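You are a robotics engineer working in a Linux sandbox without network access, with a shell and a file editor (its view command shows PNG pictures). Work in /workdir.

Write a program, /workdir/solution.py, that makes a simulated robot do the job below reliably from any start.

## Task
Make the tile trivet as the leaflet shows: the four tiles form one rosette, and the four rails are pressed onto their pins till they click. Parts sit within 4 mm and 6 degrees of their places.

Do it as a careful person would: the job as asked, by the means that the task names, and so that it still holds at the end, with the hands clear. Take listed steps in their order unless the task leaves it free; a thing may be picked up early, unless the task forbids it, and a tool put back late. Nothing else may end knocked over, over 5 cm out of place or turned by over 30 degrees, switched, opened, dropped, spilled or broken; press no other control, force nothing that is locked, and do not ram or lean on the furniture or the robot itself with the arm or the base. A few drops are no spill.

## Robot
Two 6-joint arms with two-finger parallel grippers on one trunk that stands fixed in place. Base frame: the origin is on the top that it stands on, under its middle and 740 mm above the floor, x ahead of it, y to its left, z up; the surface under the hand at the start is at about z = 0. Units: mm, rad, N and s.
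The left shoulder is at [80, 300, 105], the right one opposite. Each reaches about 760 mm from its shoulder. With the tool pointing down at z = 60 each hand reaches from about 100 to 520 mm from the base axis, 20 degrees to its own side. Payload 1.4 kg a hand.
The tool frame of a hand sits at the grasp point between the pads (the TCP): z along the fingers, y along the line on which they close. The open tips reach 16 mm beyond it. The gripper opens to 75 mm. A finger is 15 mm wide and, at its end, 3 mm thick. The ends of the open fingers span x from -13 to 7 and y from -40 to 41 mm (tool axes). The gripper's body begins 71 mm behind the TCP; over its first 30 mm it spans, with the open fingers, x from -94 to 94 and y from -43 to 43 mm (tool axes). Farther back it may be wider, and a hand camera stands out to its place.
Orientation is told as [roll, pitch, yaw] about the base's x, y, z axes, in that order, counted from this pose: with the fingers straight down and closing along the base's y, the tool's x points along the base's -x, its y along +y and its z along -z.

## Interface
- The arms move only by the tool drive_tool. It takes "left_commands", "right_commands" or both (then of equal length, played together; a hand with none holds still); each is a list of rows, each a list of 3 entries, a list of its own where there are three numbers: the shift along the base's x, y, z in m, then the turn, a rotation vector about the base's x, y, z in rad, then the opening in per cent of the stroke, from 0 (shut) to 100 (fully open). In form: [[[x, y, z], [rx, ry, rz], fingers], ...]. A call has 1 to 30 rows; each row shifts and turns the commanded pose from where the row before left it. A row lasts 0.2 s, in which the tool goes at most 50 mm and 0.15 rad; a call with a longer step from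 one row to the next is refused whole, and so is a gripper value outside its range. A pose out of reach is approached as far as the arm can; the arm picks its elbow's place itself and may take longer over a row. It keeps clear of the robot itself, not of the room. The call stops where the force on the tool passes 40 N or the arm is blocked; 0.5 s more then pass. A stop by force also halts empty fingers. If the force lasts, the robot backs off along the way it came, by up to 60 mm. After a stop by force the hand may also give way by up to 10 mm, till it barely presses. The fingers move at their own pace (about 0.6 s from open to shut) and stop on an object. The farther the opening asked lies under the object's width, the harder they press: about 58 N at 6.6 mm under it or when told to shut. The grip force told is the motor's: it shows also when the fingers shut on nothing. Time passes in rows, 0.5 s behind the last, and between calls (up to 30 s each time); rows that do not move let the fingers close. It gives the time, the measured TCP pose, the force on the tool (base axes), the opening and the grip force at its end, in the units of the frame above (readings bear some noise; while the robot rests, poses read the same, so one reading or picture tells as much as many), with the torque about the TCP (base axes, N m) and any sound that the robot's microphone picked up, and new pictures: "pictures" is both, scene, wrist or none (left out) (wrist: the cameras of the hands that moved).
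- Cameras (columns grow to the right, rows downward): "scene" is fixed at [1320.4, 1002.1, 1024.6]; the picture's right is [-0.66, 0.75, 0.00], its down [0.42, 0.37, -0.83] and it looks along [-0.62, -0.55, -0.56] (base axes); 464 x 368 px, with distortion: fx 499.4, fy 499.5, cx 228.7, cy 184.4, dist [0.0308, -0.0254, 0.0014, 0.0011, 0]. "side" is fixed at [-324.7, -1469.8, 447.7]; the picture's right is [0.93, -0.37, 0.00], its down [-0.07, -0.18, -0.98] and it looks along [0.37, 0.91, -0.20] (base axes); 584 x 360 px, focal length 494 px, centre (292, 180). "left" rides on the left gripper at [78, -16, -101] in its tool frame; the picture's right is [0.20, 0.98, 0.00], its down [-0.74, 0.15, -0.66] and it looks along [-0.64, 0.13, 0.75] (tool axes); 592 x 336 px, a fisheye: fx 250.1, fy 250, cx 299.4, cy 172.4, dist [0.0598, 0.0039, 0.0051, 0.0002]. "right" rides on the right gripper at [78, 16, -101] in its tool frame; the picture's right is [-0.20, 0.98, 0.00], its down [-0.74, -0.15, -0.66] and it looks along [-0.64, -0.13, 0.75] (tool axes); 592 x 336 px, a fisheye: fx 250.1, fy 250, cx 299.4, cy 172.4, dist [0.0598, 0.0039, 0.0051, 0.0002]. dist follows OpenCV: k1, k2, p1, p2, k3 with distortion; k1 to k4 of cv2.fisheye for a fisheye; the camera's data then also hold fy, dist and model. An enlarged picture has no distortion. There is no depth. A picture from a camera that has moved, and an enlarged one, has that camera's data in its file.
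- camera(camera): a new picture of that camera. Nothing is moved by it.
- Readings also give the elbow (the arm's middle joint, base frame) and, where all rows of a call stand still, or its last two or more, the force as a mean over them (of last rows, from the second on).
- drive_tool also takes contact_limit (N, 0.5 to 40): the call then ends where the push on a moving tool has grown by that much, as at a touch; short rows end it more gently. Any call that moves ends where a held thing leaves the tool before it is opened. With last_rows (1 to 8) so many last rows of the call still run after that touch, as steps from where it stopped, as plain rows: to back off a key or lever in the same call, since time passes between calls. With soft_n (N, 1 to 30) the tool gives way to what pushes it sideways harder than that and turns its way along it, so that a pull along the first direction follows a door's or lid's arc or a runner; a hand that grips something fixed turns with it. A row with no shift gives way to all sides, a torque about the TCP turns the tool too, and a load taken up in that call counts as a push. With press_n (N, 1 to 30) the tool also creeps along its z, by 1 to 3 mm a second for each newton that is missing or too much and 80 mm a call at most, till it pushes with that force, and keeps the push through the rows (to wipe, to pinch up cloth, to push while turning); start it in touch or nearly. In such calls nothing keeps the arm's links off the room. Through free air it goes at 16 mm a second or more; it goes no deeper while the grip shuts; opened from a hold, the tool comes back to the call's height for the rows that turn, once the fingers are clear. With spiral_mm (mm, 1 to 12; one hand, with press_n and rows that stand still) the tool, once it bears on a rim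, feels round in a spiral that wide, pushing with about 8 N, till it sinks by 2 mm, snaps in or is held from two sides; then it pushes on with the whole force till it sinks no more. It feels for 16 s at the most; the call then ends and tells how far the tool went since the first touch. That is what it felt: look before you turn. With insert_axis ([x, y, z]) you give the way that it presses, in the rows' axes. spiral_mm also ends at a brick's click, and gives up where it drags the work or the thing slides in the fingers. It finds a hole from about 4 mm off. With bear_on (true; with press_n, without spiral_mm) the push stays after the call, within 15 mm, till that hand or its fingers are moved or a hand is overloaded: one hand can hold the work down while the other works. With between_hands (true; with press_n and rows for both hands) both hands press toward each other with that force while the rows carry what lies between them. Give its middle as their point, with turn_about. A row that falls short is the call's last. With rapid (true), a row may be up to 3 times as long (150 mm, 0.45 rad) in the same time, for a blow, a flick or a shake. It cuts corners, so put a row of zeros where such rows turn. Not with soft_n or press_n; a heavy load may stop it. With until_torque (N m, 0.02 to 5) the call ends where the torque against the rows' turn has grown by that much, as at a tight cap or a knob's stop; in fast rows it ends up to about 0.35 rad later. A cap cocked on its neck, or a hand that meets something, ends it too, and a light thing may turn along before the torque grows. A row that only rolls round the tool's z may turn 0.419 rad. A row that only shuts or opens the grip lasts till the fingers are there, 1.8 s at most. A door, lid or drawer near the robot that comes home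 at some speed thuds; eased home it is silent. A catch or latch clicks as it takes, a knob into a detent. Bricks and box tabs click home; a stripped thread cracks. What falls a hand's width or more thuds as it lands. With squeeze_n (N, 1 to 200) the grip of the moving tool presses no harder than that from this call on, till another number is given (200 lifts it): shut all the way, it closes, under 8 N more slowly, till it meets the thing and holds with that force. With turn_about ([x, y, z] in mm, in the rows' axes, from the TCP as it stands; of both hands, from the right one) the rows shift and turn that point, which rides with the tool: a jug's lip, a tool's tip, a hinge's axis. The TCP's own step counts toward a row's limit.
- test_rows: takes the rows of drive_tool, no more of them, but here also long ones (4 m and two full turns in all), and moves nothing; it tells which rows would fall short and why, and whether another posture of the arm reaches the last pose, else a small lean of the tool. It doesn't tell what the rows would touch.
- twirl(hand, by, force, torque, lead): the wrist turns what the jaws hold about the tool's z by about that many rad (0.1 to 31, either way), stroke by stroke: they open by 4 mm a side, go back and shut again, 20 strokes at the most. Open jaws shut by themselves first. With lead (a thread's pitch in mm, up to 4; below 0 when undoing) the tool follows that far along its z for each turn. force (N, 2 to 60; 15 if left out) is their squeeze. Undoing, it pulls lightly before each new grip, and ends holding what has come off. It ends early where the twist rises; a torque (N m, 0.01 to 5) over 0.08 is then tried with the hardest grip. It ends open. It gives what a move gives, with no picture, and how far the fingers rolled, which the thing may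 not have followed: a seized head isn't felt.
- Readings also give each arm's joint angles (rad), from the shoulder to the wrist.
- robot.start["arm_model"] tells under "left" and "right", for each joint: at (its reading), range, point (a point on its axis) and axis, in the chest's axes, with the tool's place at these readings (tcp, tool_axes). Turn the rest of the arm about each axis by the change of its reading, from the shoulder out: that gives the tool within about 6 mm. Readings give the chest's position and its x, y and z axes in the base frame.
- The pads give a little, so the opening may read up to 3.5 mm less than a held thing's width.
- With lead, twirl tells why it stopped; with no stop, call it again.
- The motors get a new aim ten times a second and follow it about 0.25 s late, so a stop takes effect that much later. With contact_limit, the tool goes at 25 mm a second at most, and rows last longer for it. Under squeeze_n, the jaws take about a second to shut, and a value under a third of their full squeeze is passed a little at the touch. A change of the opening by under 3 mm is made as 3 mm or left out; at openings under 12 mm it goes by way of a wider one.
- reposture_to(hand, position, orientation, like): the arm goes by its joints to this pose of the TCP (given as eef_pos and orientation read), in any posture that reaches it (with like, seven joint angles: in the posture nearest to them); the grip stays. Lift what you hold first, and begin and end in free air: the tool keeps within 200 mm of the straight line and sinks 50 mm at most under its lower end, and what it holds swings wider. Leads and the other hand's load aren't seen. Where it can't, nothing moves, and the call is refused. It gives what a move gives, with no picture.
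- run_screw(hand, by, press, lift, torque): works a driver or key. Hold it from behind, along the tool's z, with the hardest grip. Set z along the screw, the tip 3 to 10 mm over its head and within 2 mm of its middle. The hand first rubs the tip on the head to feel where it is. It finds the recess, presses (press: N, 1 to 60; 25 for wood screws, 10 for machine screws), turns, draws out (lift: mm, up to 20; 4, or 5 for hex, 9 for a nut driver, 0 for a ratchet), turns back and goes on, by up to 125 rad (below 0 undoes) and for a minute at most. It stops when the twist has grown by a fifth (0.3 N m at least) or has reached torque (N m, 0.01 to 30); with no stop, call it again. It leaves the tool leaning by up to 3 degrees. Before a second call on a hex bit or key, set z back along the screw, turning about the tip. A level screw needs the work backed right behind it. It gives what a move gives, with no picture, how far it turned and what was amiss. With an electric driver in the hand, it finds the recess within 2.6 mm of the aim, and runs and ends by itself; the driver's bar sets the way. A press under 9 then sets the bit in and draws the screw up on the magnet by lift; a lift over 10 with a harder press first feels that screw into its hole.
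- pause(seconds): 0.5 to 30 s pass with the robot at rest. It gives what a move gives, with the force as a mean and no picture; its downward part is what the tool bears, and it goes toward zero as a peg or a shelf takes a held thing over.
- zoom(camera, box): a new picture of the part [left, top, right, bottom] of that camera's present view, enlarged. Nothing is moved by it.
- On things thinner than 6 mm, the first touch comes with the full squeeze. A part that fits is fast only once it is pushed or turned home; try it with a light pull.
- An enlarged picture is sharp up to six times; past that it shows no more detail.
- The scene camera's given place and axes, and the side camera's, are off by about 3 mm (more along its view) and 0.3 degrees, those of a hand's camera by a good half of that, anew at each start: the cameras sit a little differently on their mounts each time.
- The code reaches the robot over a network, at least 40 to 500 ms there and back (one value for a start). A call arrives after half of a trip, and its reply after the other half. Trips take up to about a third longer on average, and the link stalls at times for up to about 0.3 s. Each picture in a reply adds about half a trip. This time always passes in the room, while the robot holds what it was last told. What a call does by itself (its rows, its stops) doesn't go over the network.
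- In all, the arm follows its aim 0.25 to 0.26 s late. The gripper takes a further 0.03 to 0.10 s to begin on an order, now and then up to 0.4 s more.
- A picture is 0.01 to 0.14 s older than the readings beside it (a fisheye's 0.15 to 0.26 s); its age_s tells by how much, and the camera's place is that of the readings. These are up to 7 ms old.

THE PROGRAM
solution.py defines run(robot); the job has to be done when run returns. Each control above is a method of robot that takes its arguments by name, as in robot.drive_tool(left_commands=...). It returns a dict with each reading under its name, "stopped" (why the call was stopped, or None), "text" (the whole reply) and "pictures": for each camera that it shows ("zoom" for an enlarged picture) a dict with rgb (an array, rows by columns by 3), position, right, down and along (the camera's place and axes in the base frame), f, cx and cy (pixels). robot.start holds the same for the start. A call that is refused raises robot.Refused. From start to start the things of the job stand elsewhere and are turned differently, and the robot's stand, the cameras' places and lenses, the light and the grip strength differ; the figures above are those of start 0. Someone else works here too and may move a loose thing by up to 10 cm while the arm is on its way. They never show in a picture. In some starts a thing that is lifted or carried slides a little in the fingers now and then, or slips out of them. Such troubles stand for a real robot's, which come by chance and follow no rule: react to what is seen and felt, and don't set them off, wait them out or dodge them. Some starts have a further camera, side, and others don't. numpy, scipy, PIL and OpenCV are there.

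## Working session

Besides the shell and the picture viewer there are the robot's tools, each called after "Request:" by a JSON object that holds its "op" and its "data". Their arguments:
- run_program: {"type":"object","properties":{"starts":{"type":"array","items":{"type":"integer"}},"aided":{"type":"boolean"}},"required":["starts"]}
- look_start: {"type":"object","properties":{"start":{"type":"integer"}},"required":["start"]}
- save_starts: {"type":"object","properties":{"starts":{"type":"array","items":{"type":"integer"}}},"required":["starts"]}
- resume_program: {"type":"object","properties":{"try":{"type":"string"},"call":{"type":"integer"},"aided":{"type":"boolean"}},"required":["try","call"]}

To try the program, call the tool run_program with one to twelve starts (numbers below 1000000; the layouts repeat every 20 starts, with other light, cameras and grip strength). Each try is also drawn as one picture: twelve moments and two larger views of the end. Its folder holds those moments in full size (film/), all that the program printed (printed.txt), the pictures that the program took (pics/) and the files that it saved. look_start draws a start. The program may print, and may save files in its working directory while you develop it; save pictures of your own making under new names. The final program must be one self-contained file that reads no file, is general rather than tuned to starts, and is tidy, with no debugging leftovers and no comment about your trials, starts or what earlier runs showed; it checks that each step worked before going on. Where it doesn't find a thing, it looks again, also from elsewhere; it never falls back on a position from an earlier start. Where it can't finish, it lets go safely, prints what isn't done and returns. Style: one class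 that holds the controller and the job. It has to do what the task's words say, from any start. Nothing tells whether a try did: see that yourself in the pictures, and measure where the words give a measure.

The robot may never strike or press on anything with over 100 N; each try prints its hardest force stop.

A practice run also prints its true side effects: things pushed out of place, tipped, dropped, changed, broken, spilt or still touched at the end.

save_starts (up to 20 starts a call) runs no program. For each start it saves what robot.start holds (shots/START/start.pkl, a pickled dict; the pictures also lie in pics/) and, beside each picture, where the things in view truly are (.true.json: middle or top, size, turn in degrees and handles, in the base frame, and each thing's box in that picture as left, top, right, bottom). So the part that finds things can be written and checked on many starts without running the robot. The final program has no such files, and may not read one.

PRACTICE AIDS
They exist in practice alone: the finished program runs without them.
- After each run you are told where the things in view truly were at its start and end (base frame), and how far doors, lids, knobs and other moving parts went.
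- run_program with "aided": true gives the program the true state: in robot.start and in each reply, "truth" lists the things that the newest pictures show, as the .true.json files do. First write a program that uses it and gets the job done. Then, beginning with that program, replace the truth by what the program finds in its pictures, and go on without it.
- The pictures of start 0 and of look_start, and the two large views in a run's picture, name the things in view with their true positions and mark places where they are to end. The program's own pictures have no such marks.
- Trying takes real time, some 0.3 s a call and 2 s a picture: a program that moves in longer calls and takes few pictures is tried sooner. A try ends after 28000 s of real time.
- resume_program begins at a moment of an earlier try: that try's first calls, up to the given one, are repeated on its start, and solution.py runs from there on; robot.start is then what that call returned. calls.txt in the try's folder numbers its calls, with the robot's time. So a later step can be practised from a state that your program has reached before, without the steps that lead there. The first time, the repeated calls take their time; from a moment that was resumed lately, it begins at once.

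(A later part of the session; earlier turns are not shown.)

```bash
cd /workdir && ls && cat build.sh && wc -l src/*.py
```

```text
E_base.npy
E_both.npy
E_tool.npy
V17.pkl
V9c.pkl
__pycache__
build.sh
core.py
data.py
det.pkl
exp.py
kin.py
mont.py
pics
runs
shots
solution.py
src
start0
survey_run.py
t1.py
t2.py
t3.py
t4.py
t5.py
t6.py
t7.py
terms.pkl
trivet.py
truecal.pkl
v
vis0.py
#!/bin/sh
cd /workdir && cat src/*.py > trivet.py && python3 -m pyflakes trivet.py 2>/dev/null; python3 -c "import trivet"
   17 src/00_head.py
  175 src/10_geom.py
  117 src/20_shapes.py
  207 src/30_vision.py
   50 src/50_motion.py
  566 total
```

```bash
cd /workdir && cat src/00_head.py src/10_geom.py src/20_shapes.py
```

```text
"""Assemble the tile trivet in the order of its leaflet."""
from itertools import product
from types import SimpleNamespace as Record

import cv2
import numpy as np
from scipy.optimize import least_squares
from scipy.spatial.transform import Rotation

HANDS = ("left", "right")
JOINTS = [0, 1, 3, 4, 5, 6]
STICTION = np.radians([0.3, 0.4, -0.5, 0.35, 0.2, -0.35])
STROKE, TIP, TRAVEL_HEIGHT = 75.0, 15.0, 85.0
# An arm's reading errors: six joint offsets, the sag of shoulder and elbow, and a shift.
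USUAL_ERRORS = np.r_[np.radians([0, -0.3, 0, 0, 0, 0, 1.0, 0.2]), 0, 0, 0]
ERROR_SPREAD = np.r_[np.radians([0.6, 0.4, 1.3, 1.7, 1.6, 2.5, 0.3, 0.3]), 1, 1, 1]

# ---------------------------------------------------------------- geometry

DOWN = np.diag([-1.0, 1.0, -1.0])
inv = np.linalg.inv
norm = np.linalg.norm


def rot(vector):
    return cv2.Rodrigues(np.asarray(vector, float))[0]


def rotvec(R):
    return Rotation.from_matrix(R[:3, :3]).as_rotvec()


def pose(R=None, p=(0, 0, 0)):
    T = np.eye(4)
    T[:3, :3] = np.eye(3) if R is None else R
    T[:3, 3] = p
    return T


def flat(x, y, z=0.0, yaw=0.0):
    return pose(rot([0, 0, yaw]), (x, y, z))


def apply(T, points):
    return np.asarray(points, float) @ T[:3, :3].T + T[:3, 3]


def yaw_of(T):
    return np.arctan2(T[1, 0], T[0, 0])


def twist(T):
    """Shift and rotation vector of a pose."""
    return np.r_[T[:3, 3], rotvec(T)]


def untwist(d):
    return pose(rot(d[3:]), d[:3])


def raised(T, dz):
    return pose(p=(0, 0, dz)) @ T


def cross(a, b):
    return np.array([a[1] * b[2] - a[2] * b[1], a[2] * b[0] - a[0] * b[2], a[0] * b[1] - a[1] * b[0]])


def angle_about(axis, a, b):
    return np.arctan2(axis @ cross(a, b), a @ b - (axis @ a) * (axis @ b))


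def turn_about(axis, point, angle):
    R = rot(axis * angle)
    return pose(R, point - R @ point)


def make_arm(start, hand):
    """The kinematic chain of one arm, its camera mount and its (yet unknown) reading errors."""
    model = start["arm_model"][hand]
    chest = pose(np.array(start["chest axes"], float).T, start["chest position"])
    axes = np.array(model["axis"])[JOINTS] @ chest[:3, :3].T
    picture = start["pictures"][hand]
    camera = pose(np.array([picture["right"], picture["down"], picture["along"]]).T, picture["position"])
    arm = Record(
        hand=hand, at=np.array(model["at"])[JOINTS], limits=np.array(model["range"])[JOINTS],
        points=apply(chest, np.array(model["point"])[JOINTS]), axes=axes / norm(axes, axis=1)[:, None],
        tool=chest @ pose(rot(rotvec(np.array(model["tool_axes"]).T)), model["tcp"]),
        mount=untwist(twist(inv(read_pose(start, hand)) @ camera)), opening=100.0)
    arm.wrist = arm.points[4] + arm.axes[4] * (arm.axes[4] @ (arm.points[5] - arm.points[4]))
    arm.errors = anchored(arm, USUAL_ERRORS)
    return arm


def read_pose(reading, hand):
    R = Rotation.from_euler("xyz", reading[hand + "_orientation"]).as_matrix() @ DOWN
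    return pose(R, reading[hand + "_eef_pos"])


def forward(arm, q, joints=6):
    """How the first joints move what lies beyond them, from the model's own posture to q."""
    T = np.eye(4)
    for i in range(joints):
        T = T @ turn_about(arm.axes[i], arm.points[i], q[i] - arm.at[i])
    return T


def inverse(arm, tool):
    """Joint angles for a tool pose, and how far (rad) they are from a limit; below 0 it is out of reach."""
    a, p = arm.axes, arm.points
    motion = tool @ inv(arm.tool)
    d1 = angle_about(a[0], arm.wrist - p[0], apply(motion, arm.wrist) - p[0])
    motion = turn_about(a[0], p[0], -d1) @ motion
    roll_axis = motion[:3, :3] @ a[5]
    pitch = angle_about(a[1], cross(a[1], a[5]), cross(a[1], roll_axis))
    rest = rot(-pitch * a[1]) @ motion[:3, :3]
    d5 = angle_about(a[4], a[5], rest @ a[5])
    d6 = angle_about(a[5], a[4], rot(-d5 * a[4]) @ rest @ a[4])
    upper, fore = p[2] - p[1], p[3] - p[2]
    span = apply(motion, arm.wrist) + rot(pitch * a[1]) @ (p[3] - arm.wrist) - p[1]
    cosine = (span @ span - upper @ upper - fore @ fore) / (2 * norm(upper) * norm(fore))
    bend = np.arccos(np.clip(cosine, -1, 1))
    d3 = bend - angle_about(a[1], upper, fore)
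    d2 = angle_about(a[1], upper + rot(d3 * a[1]) @ fore, span)
    q = arm.at + [d1, d2, d3, pitch - d2 - d3, d5, d6]
    q[5] = (q[5] + np.pi) % (2 * np.pi) - np.pi
    stretch = (0.95 - cosine) * 1.5
    return q, min((q - arm.limits[:, 0]).min(), (arm.limits[:, 1] - q).min(), stretch)


def true_joints(arm, q, errors=None):
    """The angles that the links really have at the readings q: offsets, and sag under the arm's weight."""
    errors = arm.errors if errors is None else errors
    elbow, wrist = apply(forward(arm, q, 2), arm.points[2]), apply(forward(arm, q, 4), arm.wrist)
    shoulder = apply(forward(arm, q, 1), arm.points[1])
    levers = norm((wrist - shoulder)[:2]) / 300 - 1, norm((wrist - elbow)[:2]) / 300 - 0.8
    return q + errors[:6] + [0, errors[6] * levers[0], errors[7] * levers[1], 0, 0, 0]


def correction(arm, q, errors=None):
    """The motion that takes the tool from where it is read to where it is."""
    errors = arm.errors if errors is None else errors
    return pose(p=errors[8:11]) @ forward(arm, true_joints(arm, q, errors)) @ inv(forward(arm, q))


def anchored(arm, errors):
    """The errors with their shift counted from the starting posture, where the tool's place is read best."""
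    tcp = arm.tool[:3, 3]
    return np.r_[errors[:8], 2 * errors[8:] + tcp - apply(correction(arm, arm.at, errors), tcp)]


def as_read(arm, tool):
    """The pose that is read when the tool truly is at the given one."""
    read = tool
    for _ in range(2):
        read = inv(correction(arm, inverse(arm, read)[0])) @ tool
    return read


def station(arm, azimuth, radius, height, lean=0.0, roll=0.0):
    """A tool pose about the arm's shoulder; the azimuth (degrees, like lean and roll) counts away from the other arm."""
    side = np.sign(arm.points[0][1])
    R = rot([0, -np.radians(lean), 0]) @ rot([0, 0, np.radians(roll)]) @ DOWN
    return flat(*arm.points[0][:2], 0, side * np.radians(azimuth)) @ pose(R, (radius, 0, height))


def overhead(arm, tool, height):
    """The tool raised to a height, and leaned outward as far as it takes to stay in reach there."""
    T = raised(tool, max(0.0, height - tool[2, 3]))
    outward = cross([0, 0, 1], T[:3, 3] - arm.points[0])
    for lean in np.radians(np.arange(0, 30, 2)):
        leaned = turn_about(outward / norm(outward), T[:3, 3], -lean) @ T
        if inverse(arm, leaned)[1] > 0.04:
            break
    return leaned


def sweep(arm, first, last):
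    """Poses from one to another by even joint motion, never lower than the straight way."""
    a, b = inverse(arm, first)[0], inverse(arm, last)[0]
    count = int(max(np.abs(b - a).max() / 0.13, norm(last[:3, 3] - first[:3, 3]) / 40)) + 1
    path = []
    for s in np.arange(1, count) / count:
        T = forward(arm, a + s * (b - a)) @ arm.tool
        path.append(raised(T, max(0.0, first[2, 3] + s * (last[2, 3] - first[2, 3]) - T[2, 3])))
    return path + [last]


def wiggle(arm, tool, size=1.0):
    """Poses that swing every joint ever less about this one, which leaves none of them held off by friction."""
    q = inverse(arm, tool)[0]
    return [forward(arm, q + size * swing * STICTION) @ arm.tool for swing in (1.7, -1.5, 1.2, -0.9, 0.55, -0.25, 0)]

# ---------------------------------------------------------------- shapes
# A shape is a box with points on the edges that show in a picture. Each point is a row of six vectors:
# its place, the edge's direction, the way across it, the normals of the two faces that meet there, and
# the change of colour on that way (zero for any change); then whether it shows in outline only, and its weight.

X, Y, Z = np.eye(3)
ANY = np.zeros(3)


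def edge_point(place, along, across, faces, change, outline=False, weight=1.0):
    return np.r_[place, along, across, faces[0], faces[1], change, outline, weight]


def box_edges(half, step, change=ANY, outline=False, inset=0.3, weights=(1.0, 1.0, 1.0)):
    rows = []
    for axis, s1, s2 in product(range(3), (-1, 1), (-1, 1)):
        along, a, b = np.roll(np.eye(3), -axis, axis=0) * [[1], [s1], [s2]]
        count = int(2 * half[axis] / step)
        for s in (np.arange(count) + 0.5) / max(count, 1) * 2 - 1:
            place = (s * along + a + b) * half - inset * (a + b)
            rows.append(edge_point(place, along, a + b, (a, b), change, outline, weights[axis]))
    return rows


def painted(corners, z, change, weight=1.0):
    """Points midway between the corners of a line on a level face; across is to its right."""
    corners = np.c_[corners, np.full(len(corners), z)]
    up = Z * np.sign(z)
    return [edge_point((a + b) / 2, (b - a) / norm(b - a), cross(b - a, Z) / norm(b - a), (up, up), change, False, weight)
            for a, b in zip(corners, corners[1:])]


def arc(centre, radius, first, last, count):
    angles = np.radians(np.linspace(first, last, count + 1))
    return np.c_[np.cos(angles), np.sin(angles)] * radius / np.cos((angles[1] - angles[0]) / 2) + centre


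def halved(corners):
    corners = np.array(corners, float)
    return np.insert(corners, np.arange(1, len(corners)), (corners[1:] + corners[:-1]) / 2, axis=0)


def make_shape(name, half, rows, period, ends=()):
    """Past the ends along the named axes, the shape's lone edges have points that count against it."""
    edges = np.array(rows)
    lone = [edges]
    for axis in ends:
        past = edges[(np.abs(edges[:, 3 + axis]) > 0.99) & (np.abs(edges[:, axis]) > half[axis] - 22) & (edges[:, 6:9] @ Z != 0)]
        past[:, axis] = np.sign(past[:, axis]) * (2 * half[axis] + 4) - past[:, axis]
        past[:, 19] *= -1.5
        lone.append(past)
    return Record(name=name, half=np.array(half, float), edges=edges, lone=np.vstack(lone), period=np.radians(period))


def tile_shape():
    """The yellow corner, which goes to the rosette's middle, is the one at -x, -y."""
    corner, from_blue = np.array([-29.0, -29.0]), np.array([0.8, 0.6, 0.1])
    rows = painted(arc(corner, 14.5, 8, 82, 5), 5, [-0.7, -0.55, 0.4])
    rows += painted(arc(corner, 46.7, 3, 87, 14), 5, -from_blue) + painted(arc(corner, 53.9, 3, 87, 16), 5, from_blue)
    for line, change in (([(44.1, 0), (35.7, 6.1), (25.65, 7.65), (17.1, 3)], from_blue),
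                         ([(14.4, 9.8), (23.8, 12.4), (29.7, 20.6), (31.3, 31.3)], [0, 0.4, 0.9]),
                         ([(47.3, 47.3), (53.2, 48.4), (55, 40.7)], [0.7, 0.4, 0.6])):
        line = halved(line) + corner
        rows += painted(line, 5, change) + painted(line[::-1, ::-1], 5, change)
    return make_shape("tile", (29, 29, 5), rows, 360)


def rail_shape(name, length, holes):
    half = np.array([length / 2, 11, 6.5])
    rows = box_edges(half, 4.3, weights=(0.6, 1.2, 0.6))
    for x, z in product((-holes, holes), (-6.5, 6.5)):
        rows += painted(arc((x, 0), 3.85, 0, 360, 12), z, [0.75, 0.55, 0.35], 1.5)
    return make_shape(name, half, rows, 180, (0,))


def base_shape():
    half = np.array([82.5, 82.5, 5.5])
    rows = [row for row in box_edges(half, 6.5, [1.2, 0, -1.2], True, 0.4) if row[2] > 5]
    profile = np.array([(3.3, 5.5), (3.3, 13.0), (1.6, 16.5)])
    for (x, y), sx, sy in product(((64, 70.5), (70.5, 34)), (-1, 1), (-1, 1)):
        for angle in np.arange(12) * np.pi / 6:
            out = rot(angle * Z) @ X
            faces = [-Z, out, 0.9 * out + 0.44 * Z, Z]
            for i, (radius, z) in enumerate(profile):
                place = [sx * x, sy * y, z] + radius * out
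                rows.append(edge_point(place, cross(Z, out), faces[i] + faces[i + 1], faces[i:i + 2], 1.3 * Z, True))
    return make_shape("base", half, rows, 180)


def board_shape(name, length):
    half = np.array([length / 2, 100, 5])
    rows = [row for row in box_edges(half, 9, [-0.5, -0.7, -0.5]) if row[2] > 4]
    return make_shape(name, half, rows, 90 if length == 200 else 180, (0, 1))


def fingertip_edges(gap):
    """The outline of the two fingertips as the hand's camera sees them, in the tool's frame."""
    corners = np.array([(-24.4, 0, -8), (-6, 0, TIP), (5.6, 0, TIP), (5.6, 2.75, TIP), (6.3, 6.3, -8)]) + gap / 2 * Y
    stretches = (-Y, (0, 0.9, 10), 1), (-Y, (0.25, 0.8, 3), 1), (Z, (0.35, 0.65, 2), 3), (Y, (0.12, 1, 10), 1)
    return np.array([edge_point((a + s * (b - a)) * mirror, (b - a) / norm(b - a) * mirror, out * mirror, (X, X),
                                [0.6, 0.55, 0.4], False, weight)
                     for mirror in ([1, 1, 1], [1, -1, 1])
                     for a, b, (out, steps, weight) in zip(corners, corners[1:], stretches) for s in np.linspace(*steps)])


def moved_edges(edges, T):
    edges = edges.copy()
    edges[:, :15] = (edges[:, :15].reshape(-1, 3) @ T[:3, :3].T).reshape(-1, 15)
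    edges[:, :3] += T[:3, 3]
    return edges


TILE, BASE = tile_shape(), base_shape()
LONG, SHORT = rail_shape("long rail", 163, 64), rail_shape("short rail", 117, 34)
BOARDS = board_shape("tile board", 200), board_shape("rail board", 260)
ON_SIDE, HALF_TURN = pose(rot(np.pi / 2 * X)), flat(0, 0, 0, np.pi)
```

```bash
cd /workdir && cat src/30_vision.py src/50_motion.py
```

```text
# ---------------------------------------------------------------- vision

FINGER = ((TIP, -6, 6, 2.8), (-10, -26, 6.5, 6.8), (-46, -50, 7, 28), (-64, -55, 7, 32))  # z, x from, x to, thickness
HUE = np.array([[1.0, 0, -1], [1, -1, 0], [0, 0, 0]])


def project(view, points):
    """Pixels of points given in the camera's frame."""
    return points[..., :2] / np.maximum(points[..., 2:], 1) * view.focal + view.centre


def sample(image, pixels):
    pixels = pixels.astype(np.float32)
    return cv2.remap(image, pixels[..., 0], pixels[..., 1], cv2.INTER_LINEAR, borderMode=cv2.BORDER_REPLICATE)


def make_view(arm, reading, picture):
    """A picture with its camera's place as read, and a mask of what the gripper doesn't hide."""
    view = Record(arm=arm, rgb=picture["rgb"].astype(np.float32), focal=picture["f"], read=read_pose(reading, arm.hand),
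                  centre=np.array([picture["cx"], picture["cy"]]), joints=np.array(reading[arm.hand + "_joint angles"])[JOINTS])
    inner = reading[arm.hand + "_finger_gap"] / 2
    solids = [list(product((-60, 8), (-45 - inner, 45 + inner), (-62, -130)))]
    for side, rings in product((-1, 1), zip(FINGER, FINGER[1:])):
        solids.append([(x, side * (inner + y), z) for z, x0, x1, thick in rings for x in (x0, x1) for y in (0, thick)])
    free = np.ones(view.rgb.shape[:2], np.uint8)
    for corners in solids:
        pixels = project(view, apply(inv(arm.mount), corners))
        cv2.fillConvexPoly(free, cv2.convexHull(np.round(pixels).astype(np.int32)), 0)
    view.free = cv2.erode(free, np.ones((7, 7), np.uint8), borderValue=0).astype(np.float32)
    return view


def camera_pose(view):
    return correction(view.arm, view.joints) @ view.read @ view.arm.mount


def hidden_by(thing, eye, points):
    """Which of the points lie behind a thing, seen from the eye."""
    to_thing = inv(thing.pose)
    eye, half = apply(to_thing, eye), thing.shape.half
    rays = apply(to_thing, points) - eye + 1e-9
    a, b = (-half - eye) / rays, (half - eye) / rays
    enter, leave = np.minimum(a, b).max(axis=1), np.maximum(a, b).min(axis=1)
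    return (enter < leave) & (enter < 1 - 1.2 / norm(rays, axis=1))


def facing(edges, eye):
    """The edge points that show from the eye, given in their own frame."""
    rays = eye - edges[:, :3]
    rays /= norm(rays, axis=1)[:, None]
    turned = np.sort([(edges[:, 9:12] * rays).sum(axis=1), (edges[:, 12:15] * rays).sum(axis=1)], axis=0)
    return edges[((turned[0] <= 0) & (turned[1] > 0)) | ((turned[0] > 0.14) & (edges[:, 18] == 0))]


def edge_profiles(view, edges, to_camera, reach):
    """For each edge point: how strong an edge there is at each pixel across it, and how a twist of the thing moves it."""
    points = apply(to_camera, edges[:, :3])
    pixels = project(view, points)
    along = project(view, apply(to_camera, edges[:, :3] + 0.1 * edges[:, 3:6])) - pixels
    along /= norm(along, axis=1)[:, None] + 1e-12
    across = along[:, ::-1] * [-1, 1]
    outward = project(view, apply(to_camera, edges[:, :3] + 0.1 * edges[:, 6:9])) - pixels
    across *= np.where((across * outward).sum(axis=1) < 0, -1, 1)[:, None]
    slope = np.c_[across * view.focal, -((pixels - view.centre) * across).sum(axis=1)] / np.maximum(points[:, 2:], 1)
    slope = slope @ to_camera[:3, :3]
    line = pixels[:, None] + np.arange(-reach - 1, reach + 2)[:, None] * across[:, None]
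    colours = sum(sample(view.rgb, line + shift * along[:, None]) for shift in (-1.3, 0, 1.3)) / 3
    change = (colours[:, 2:] - colours[:, :-2]) / (colours.mean(axis=(1, 2), keepdims=True) + 20)
    expected = np.maximum(np.einsum("ijk,ik->ij", change, edges[:, 15:18]), 0)
    strength = np.where(edges[:, 15:18].any(axis=1)[:, None], expected, norm(change, axis=2))
    free = sample(view.free, line[:, 1:-1]) * (points[:, 2:] > 20)
    return strength * free, free[:, reach] > 0.9, np.c_[slope, np.cross(edges[:, :3], slope)], pixels


def fit(view, edges, guess, spread, slack, others=()):
    """Draw a thing's pose onto the edges in a picture, from up to slack mm off and within spread (mm, rad) of the guess.

    The result has the pose, the share of the edge points in view that were met, the share that is in view, and the
    information matrix."""
    camera, T = camera_pose(view), guess
    reach = int(np.clip(slack * view.focal / max(apply(inv(camera), guess[:3, 3])[2], 60), 4, 36))
    prior = np.diag(1 / np.square(spread))
    for reach in [reach // 2 ** i for i in range(4) if reach // 2 ** i > 3] + [3, 3]:
        turned = facing(edges, apply(inv(T), camera[:3, 3]))
        shown = turned
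        for other in others:
            shown = shown[~hidden_by(other, camera[:3, 3], apply(T, shown[:, :3]))]
        if len(shown) < 8:
            return Record(pose=guess, score=0.0, seen=0.0)
        strength, free, jacobian, pixels = edge_profiles(view, shown, inv(camera) @ T, reach)
        offsets, pull = np.arange(-reach, reach + 1), strength ** 3 / (1 + (strength / 0.25) ** 2)
        step, drift = np.zeros(6), twist(inv(guess) @ T)
        for width in reach * np.array([0.6, 0.5, 0.4, 0.35]):
            near = pull * np.exp(-0.5 * ((offsets - (jacobian @ step)[:, None]) / width) ** 2)
            mass = near.sum(axis=1) + 1e-12
            found = near @ offsets / mass
            weight = np.maximum(shown[:, 19], 0) * free * mass / (mass + 0.05 ** 3) / (width ** 2 + 3 * (found - jacobian @ step) ** 2)
            information = jacobian.T @ (jacobian * weight[:, None])
            step = np.linalg.solve(information + prior, jacobian.T @ (weight * found) - prior @ drift)
        T = T @ untwist(step)
    peak = strength[:, 2:5].max(axis=1)
    met = peak ** 2 / (peak ** 2 + 0.06 ** 2) * (peak > 0.8 * strength.max(axis=1)) * np.exp(-(found - jacobian @ step) ** 2)
    total = np.maximum(shown[:, 19], 0) @ free + 1e-9
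    return Record(pose=T, score=met * free @ shown[:, 19] / total, seen=total / np.maximum(turned[:, 19], 0).sum(),
                  information=information, pixels=pixels[free], met=met[free])


def level_map(view, height, scale, size):
    """The picture as it lies on a level plane below the camera: colours, where they are valid, and the map's corner."""
    camera = camera_pose(view)
    corner = camera[:2, 3] + 0.45 * camera[2, 3] * camera[:2, 2] / norm(camera[:2, 2]) - scale * size / 2
    xs, ys = np.meshgrid(np.arange(size) * scale + corner[0], np.arange(size) * scale + corner[1])
    points = apply(inv(camera), np.dstack([xs, ys, np.full(xs.shape, height)]))
    pixels = project(view, points)
    valid = sample(view.free, pixels) * (points[..., 2] > 20) * (norm(points, axis=2) < 1.9 * (camera[2, 3] - height))
    return sample(cv2.GaussianBlur(view.rgb, (0, 0), 0.7), pixels), valid, corner


def edge_field(view, height, scale, tint):
    """The spectrum of the edges on that plane, each as a complex number of twice its direction."""
    size = cv2.getOptimalDFTSize(int(800 / scale))
    colours, valid, corner = level_map(view, height, scale / 2, 2 * size)
    logs = cv2.transform(np.log(colours + 20), tint)
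    field = ((cv2.Sobel(logs, -1, 1, 0) + 1j * cv2.Sobel(logs, -1, 0, 1)) ** 2).sum(axis=2) / 64
    field = np.dstack([field.real, field.imag]) * (valid / (np.abs(field) + 0.035 ** 2))[..., None]
    field = cv2.GaussianBlur(field.astype(np.float32), (0, 0), 1.5)[::2, ::2]
    return Record(spectrum=cv2.dft(field), corner=corner, scale=scale, height=height)


def matches(field, edges, period, count):
    """The level poses at which a shape's top edges lie best on the field's."""
    edges = edges[(np.abs(edges[:, 5]) < 0.1) & (np.maximum(edges[:, 11], edges[:, 14]) > 0.9)]
    size, radius = len(field.spectrum), norm(edges[:, :2], axis=1).max()
    best, best_yaw = np.zeros((2, size, size), np.float32)
    for yaw in np.linspace(0, period, int(period * radius / field.scale / 2.2), endpoint=False):
        places = (edges[:, 0] + 1j * edges[:, 1]) * np.exp(1j * yaw) / field.scale
        values = -edges[:, 19] * np.exp(2j * (np.arctan2(edges[:, 4], edges[:, 3]) + yaw)) / np.maximum(edges[:, 19], 0).sum()
        template = np.zeros((size, size, 2), np.float32)
        np.add.at(template, (np.round(places.imag).astype(int), np.round(places.real).astype(int)), np.c_[values.real, values.imag])
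        spectrum = cv2.mulSpectrums(field.spectrum, cv2.dft(template), 0, conjB=True)
        score = cv2.idft(spectrum, flags=cv2.DFT_SCALE)[..., 0]
        best_yaw[score > best] = yaw
        best = np.maximum(best, score)
    rows, columns = np.nonzero((best >= cv2.dilate(best, np.ones((5, 5), np.uint8))) & (best > 0.1))
    order = np.argsort(-best[rows, columns])[:count]
    return [(flat(*(field.corner + field.scale * np.array([c, r])), field.height, best_yaw[r, c]), best[r, c])
            for r, c in zip(rows[order], columns[order])]


def find_plate(view):
    """The bare base, wherever it lies in the picture and however far off the arm's readings are."""
    field = edge_field(view, 11, 6, HUE)
    fits = [fit(view, BASE.edges, T @ flat(0, 0, -BASE.half[2], turn), (15, 15, 10, 0.06, 0.06, 0.1), 14)
            for T, _ in matches(field, BASE.edges[BASE.edges[:, 2] < BASE.half[2]], np.pi / 2, 4) for turn in (0, np.pi / 2)]
    return max((f for f in fits if f.score > 0.66 and f.seen > 0.45), key=lambda f: f.score, default=None)


def like(T, other):
    """A pose of a thing that is the same after half a turn, in the form nearer to another."""
    return T if T[:3, 0] @ other[:3, 0] >= 0 else T @ HALF_TURN


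def calibrate(arms, sightings):
    """Set the arms' errors so that all sightings (view, fit) of the base agree; gives its pose and each one's misfit."""
    last, count = sightings[-1][1].pose, len(ERROR_SPREAD)
    floor = np.diag(np.square([0.7, 0.7, 0.5, 0.003, 0.003, 0.003]))
    terms = [(view, inv(camera_pose(view)) @ like(found.pose, last),
              np.linalg.cholesky(inv(4 * inv(found.information + 1e-3 * np.eye(6)) + floor)).T) for view, found in sightings]

    def unpack(x):
        errors = USUAL_ERRORS + x[3:].reshape(-1, count) * ERROR_SPREAD
        return flat(x[0], x[1], BASE.half[2], x[2]), {arm.hand: anchored(arm, e) for arm, e in zip(arms, errors)}

    def misfits(x):
        base, errors = unpack(x)
        return np.concatenate([x[3:]] + [
            scale @ twist(inv(base) @ correction(v.arm, v.joints, errors[v.arm.hand]) @ v.read @ v.arm.mount @ seen)
            for v, seen, scale in terms])

    result = least_squares(misfits, np.r_[last[:2, 3], yaw_of(last), np.zeros(2 * count)], loss="soft_l1", f_scale=2.5, max_nfev=25)
    base, errors = unpack(result.x)
    for arm in arms:
        arm.errors = errors[arm.hand]
    return base, norm(result.fun[2 * count:].reshape(-1, 6), axis=1)


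def find_parts(view, shapes):
    """Every fair fit of these shapes in the picture."""
    fine, found = edge_field(view, 18, 2.5, np.eye(3)), []
    for shape in shapes:
        for lie in (np.eye(4), ON_SIDE) if shape.name.endswith('rail') else (np.eye(4),):
            field = edge_field(view, 10, 5, np.eye(3)) if shape.name.endswith('board') else fine
            for T, match in matches(field, moved_edges(shape.lone, lie), shape.period, 8):
                guess = raised(T, -np.abs(lie[2, :3]) @ shape.half) @ lie
                spread = (10, 10, 2, 0.01, 0.01, 0.1) if shape.name.endswith('board') else (8, 8, 8, 0.1, 0.1, 0.1)
                result = fit(view, shape.lone, guess, spread, 2.5 * field.scale)
                result.shape, result.match = shape, match
                found.append(result)
    return found


def support(views, shape, T):
    """How well all pictures that show the place bear a find out."""
    fits = [fit(view, shape.lone, T, (4, 4, 2, 0.015, 0.015, 0.02), 5) for view in views
            if norm(camera_pose(view)[:3, 3] - T[:3, 3]) < 480]
    return sum(f.score * f.seen for f in fits) / (sum(f.seen for f in fits) + 0.1)

# ---------------------------------------------------------------- the job


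class TrivetJob:
    def __init__(self, robot):
        self.robot, self.reading = robot, robot.start
        self.arms = [make_arm(robot.start, hand) for hand in HANDS]

    def joints(self, arm):
        return np.array(self.reading[arm.hand + "_joint angles"])[JOINTS]

    def tool(self, arm):
        return correction(arm, self.joints(arm)) @ read_pose(self.reading, arm.hand)

    def gap(self, arm):
        return self.reading[arm.hand + "_finger_gap"]

    def send(self, arm, rows, **options):
        for first in range(0, len(rows), 30):
            commands = [[list(row[:3] / 1000), list(row[3:]), arm.opening] for row in rows[first:first + 30]]
            self.reading = self.robot.drive_tool(**{arm.hand + "_commands": commands}, **options)
            if self.reading["stopped"]:
                return False
        return True

    def drive(self, arm, path, stride=45.0, **options):
        """Lead the tool from where it is through the poses; False if something stopped it."""
        rows, last = [], read_pose(self.reading, arm.hand)
        for T in path:
            T = as_read(arm, T)
            step = np.r_[T[:3, 3] - last[:3, 3], rotvec(T[:3, :3] @ last[:3, :3].T)]
            count = int(max(norm(step[:3]) / stride, norm(step[3:]) / 0.145)) + 1
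            rows, last = rows + [step / count] * count, T
        return self.send(arm, rows, **options)

    def travel(self, arm, goal):
        """Up, across and down to the goal."""
        first, last = overhead(arm, self.tool(arm), TRAVEL_HEIGHT), overhead(arm, goal, TRAVEL_HEIGHT)
        return self.drive(arm, [first] + sweep(arm, first, last) + [goal])

    def settle(self, arm, goal, tolerance=1.0, tries=4):
        for _ in range(tries):
            miss = twist(inv(self.tool(arm)) @ goal)
            if norm(miss[:3]) < tolerance and norm(miss[3:]) < tolerance / 80 or not self.drive(arm, [goal]):
                break

    def set_gap(self, arm, gap, **options):
        arm.opening = float(np.clip(gap / STROKE * 100, 0, 100))
        self.send(arm, [np.zeros(6)], **options)
```

```bash
cd /workdir && cat data.py survey_run.py t1.py t3.py mont.py solution.py
```

```text
import pickle,glob,numpy as np,cv2
import trivet as t
from trivet import *
np.set_printoptions(precision=2,suppress=True,linewidth=170)
DIRS={int(d.split('start')[1]):d for d in glob.glob('/workdir/runs/009_start*')+glob.glob('/workdir/runs/01[01]_start*')+['/workdir/runs/007_start20']}
def load(n):
    s,log,st=pickle.load(open(DIRS[n]+'/log.pkl','rb'))
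    arms={h:make_arm(s,h) for h in HANDS}
    V=[]
    for l in log:
        v=make_view(arms[l[1]],l[2],l[3]); v.tag=l[0]; V.append(v)
    truth=[]
    for lst in [s['truth']]+[l[4] or [] for l in log if len(l)>4]:
        for x in lst:
            if x['centre'][2]>0 and not any(y['name']==x['name'] and norm(np.array(y['centre'])-x['centre'])<5 for y in truth): truth.append(x)
    return arms,V,truth
def draw(v,fits,scale=1):
    im=cv2.cvtColor(v.rgb.astype(np.uint8),cv2.COLOR_RGB2BGR); im[v.free<.5]=im[v.free<.5]//2+[60,0,0]
    im=cv2.resize(im,None,fx=scale,fy=scale,interpolation=cv2.INTER_CUBIC)
    for f in fits:
        if not hasattr(f,'pixels') or not len(f.pixels): continue
        for p,m in zip(f.pixels,f.met):
            cv2.circle(im,tuple(np.round(((p+.5)*scale-.5)*16).astype(int)),14,(0,int(255*m),int(255*(1-m))),-1,cv2.LINE_AA,4)
        cv2.putText(im,'%.2f/%.2f'%(f.score,f.seen),tuple((f.pixels.mean(0)*scale).astype(int)),0,0.45*scale**.5,(255,0,255),1)
    return im
def prep(n):
    s,log,st=pickle.load(open(DIRS[n]+'/log.pkl','rb'))
    arms,V,truth=load(n)
    for v in V:
        if v.tag=='fing':
            v.free[:]=1; f=fit(v,fingertip_edges(75),v.read,[3,3,3,1e-4,1e-4,1e-4],7); v.arm.mount=inv(f.pose)@camera_pose(v)
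    V=[make_view(arms[l[1]],l[2],l[3]) for l in log if l[0]=='survey']
    S=[(v,f) for v in V for f in [find_plate(v)] if f]
    base,mis=calibrate(list(arms.values()),S)
    return arms,V,truth,base,mis
NAMES={'patterned tile':'tile','long rail':'long rail','short rail':'short rail','tile board':'tile board','rail board':'rail board'}
import sys; sys.path.insert(0,'/workdir')
import pickle
from trivet import *
np.set_printoptions(precision=2,suppress=True,linewidth=160)
def run(robot):
    j=TrivetJob(robot); log=[]
    def pic(arm,tag,box):
        z=robot.zoom(camera=arm.hand,box=box)['pictures']['zoom']
        log.append((tag,arm.hand,{k:v for k,v in j.reading.items() if k not in('pictures','truth')},z))
    def go(arm,T):
        ok=j.travel(arm,T)
        if not ok or 'reach' in j.reading['text']: print(arm.hand,j.reading['text'][:200])
    for arm in j.arms: go(arm,station(arm,45,270,150))
    st=[]
    for arm in j.arms:
        pic(arm,'fing',[110,40,490,290])
        j.set_gap(arm,0)
        for a in [(55,240,160,5),(10,230,160,5),(-35,250,160,5),(-55,330,150,10),(-28,380,140,12),(2,370,140,12),(35,370,140,12)]:
            go(arm,station(arm,*a)); pic(arm,'survey',[70,0,530,200])
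        for a in [(0,400,70,0,60),(10,250,70,0,-40)]:
            T=station(arm,*a); go(arm,T)
            for k in range(6):
                st.append((arm.hand,k,j.joints(arm)-inverse(arm,T)[0],j.tool(arm)[:3,3]-T[:3,3])); j.drive(arm,[T])
        go(arm,station(arm,45,270,150))
    pickle.dump((robot.start,log,st),open('log.pkl','wb'))
from data import *
import time,sys
R={}
for n in range(20,40):
    t0=time.time(); arms,V,truth,base,mis=prep(n); t1=time.time()
    F=[]
    for i,v in enumerate(V):
        for f in find_parts(v,(TILE,LONG,SHORT)+BOARDS):
            f.i=i; F.append(f); f.match=support([w for w in V if w.arm is v.arm],f.shape,f.pose) if f.score>.5 and f.seen>.35 else 0
    tb=[x for x in truth if 'base' in x['name']][0]
    print(n,base[:2,3]-tb['centre'][:2],mis.max().round(1),len(mis),'%.1f %.1f'%(t1-t0,time.time()-t1),flush=True)
    R[n]=(truth,[(f.shape.name,f.i,f.pose,f.score,f.seen,f.match) for f in F])
pickle.dump(R,open('det.pkl','wb'))
from data import *
R=pickle.load(open('det.pkl','rb'))
def is_true(x,f):
    if NAMES.get(x['name'])!=f[0] or norm(f[2][:3,3]-x['centre'])>25: return False
    if 'rail' in f[0] and 'board' not in f[0]: return (abs(f[2][2,2])>.7)==(x['tilt']<45)
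    return True
for kind in NAMES.values():
    best=[];bad=[];err=[]
    for n,(truth,F) in R.items():
        F=[f for f in F if f[0]==kind and f[4]>(.35 if 'board' in kind else .75)]
        for x in truth:
            if NAMES.get(x['name'])==kind:
                g=[f for f in F if is_true(x,f)]
                b=max(g,key=lambda f:f[3]) if g else None
                best.append((round(float(b[3]),2) if g else 0,n,tuple(int(c) for c in x['centre'][:2]),round(float(max([f[5] for f in g]+[0])),2)))
                if g: err.append(b[2][:3,3]-x['centre'])
        for f in F:
            if not any(is_true(x,f) for x in truth): bad.append((round(float(f[3]),2),round(float(f[5]),2),n,f[1],tuple(int(c) for c in f[2][:3,3]),'side' if abs(f[2][2,2])<.7 else ''))
    print(kind,'err',np.sqrt(np.mean(np.square(err),0)),np.abs(err).max(0));print('  weakest',sorted(best)[:6]);print('  weakest mv',sorted(best,key=lambda b:b[3])[:5]);print('  false',sorted(bad)[::-1][:5]);print('  false mv',sorted(bad,key=lambda b:-b[1])[:5])
import sys,cv2,numpy as np
def mont(files,out,cols=3,w=592,h=None):
    ims=[]
    for f in files:
        im=cv2.imread(f) if isinstance(f,str) else f
        s=w/im.shape[1]; im=cv2.resize(im,None,fx=s,fy=s,interpolation=cv2.INTER_AREA if s<1 else cv2.INTER_CUBIC)
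        if isinstance(f,str): cv2.putText(im,f.split('/')[-1][:-4],(4,18),0,0.55,(0,0,255),2)
        ims.append(im)
    rows=[]
    for k in range(0,len(ims),cols):
        r=ims[k:k+cols]; H=max(i.shape[0] for i in r)
        c=np.zeros((H,w*cols,3),np.uint8)
        for j,i in enumerate(r): c[:i.shape[0],j*w:j*w+i.shape[1]]=i[:,:w]
        rows.append(c)
    cv2.imwrite(out,np.vstack(rows),[cv2.IMWRITE_JPEG_QUALITY,88] if out.endswith('jpg') else [])
if __name__=='__main__':
    mont(sys.argv[4:],sys.argv[1],int(sys.argv[2]),int(sys.argv[3]))
import sys; sys.path.insert(0,'/workdir')
import pickle
from trivet import *
np.set_printoptions(precision=2,suppress=True,linewidth=160)
def run(robot):
    j=TrivetJob(robot); out=[]
    arm=j.arms[0]; arm.errors[:]=0
    j.travel(arm,station(arm,0,250,85))
    for z,lean in((12,0),(50,0),(90,0),(12,-15),(50,-15),(90,-15),(140,0)):
      for roll in (0,30,60,90,112,-30,-60,-90,-112):
        last=read_pose(j.reading,'left'); rows=[]
        for r in [250]+list(range(210,95,-5)):
            T=station(arm,0,r,z,lean,roll); rows.append([list((T[:3,3]-last[:3,3])/1000),list(rotvec(T[:3,:3]@last[:3,:3].T)),100]); last=T
        res=robot.test_rows(left_commands=rows); out.append((z,lean,roll,res))
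    pickle.dump((robot.start,out),open('log.pkl','wb'))
```

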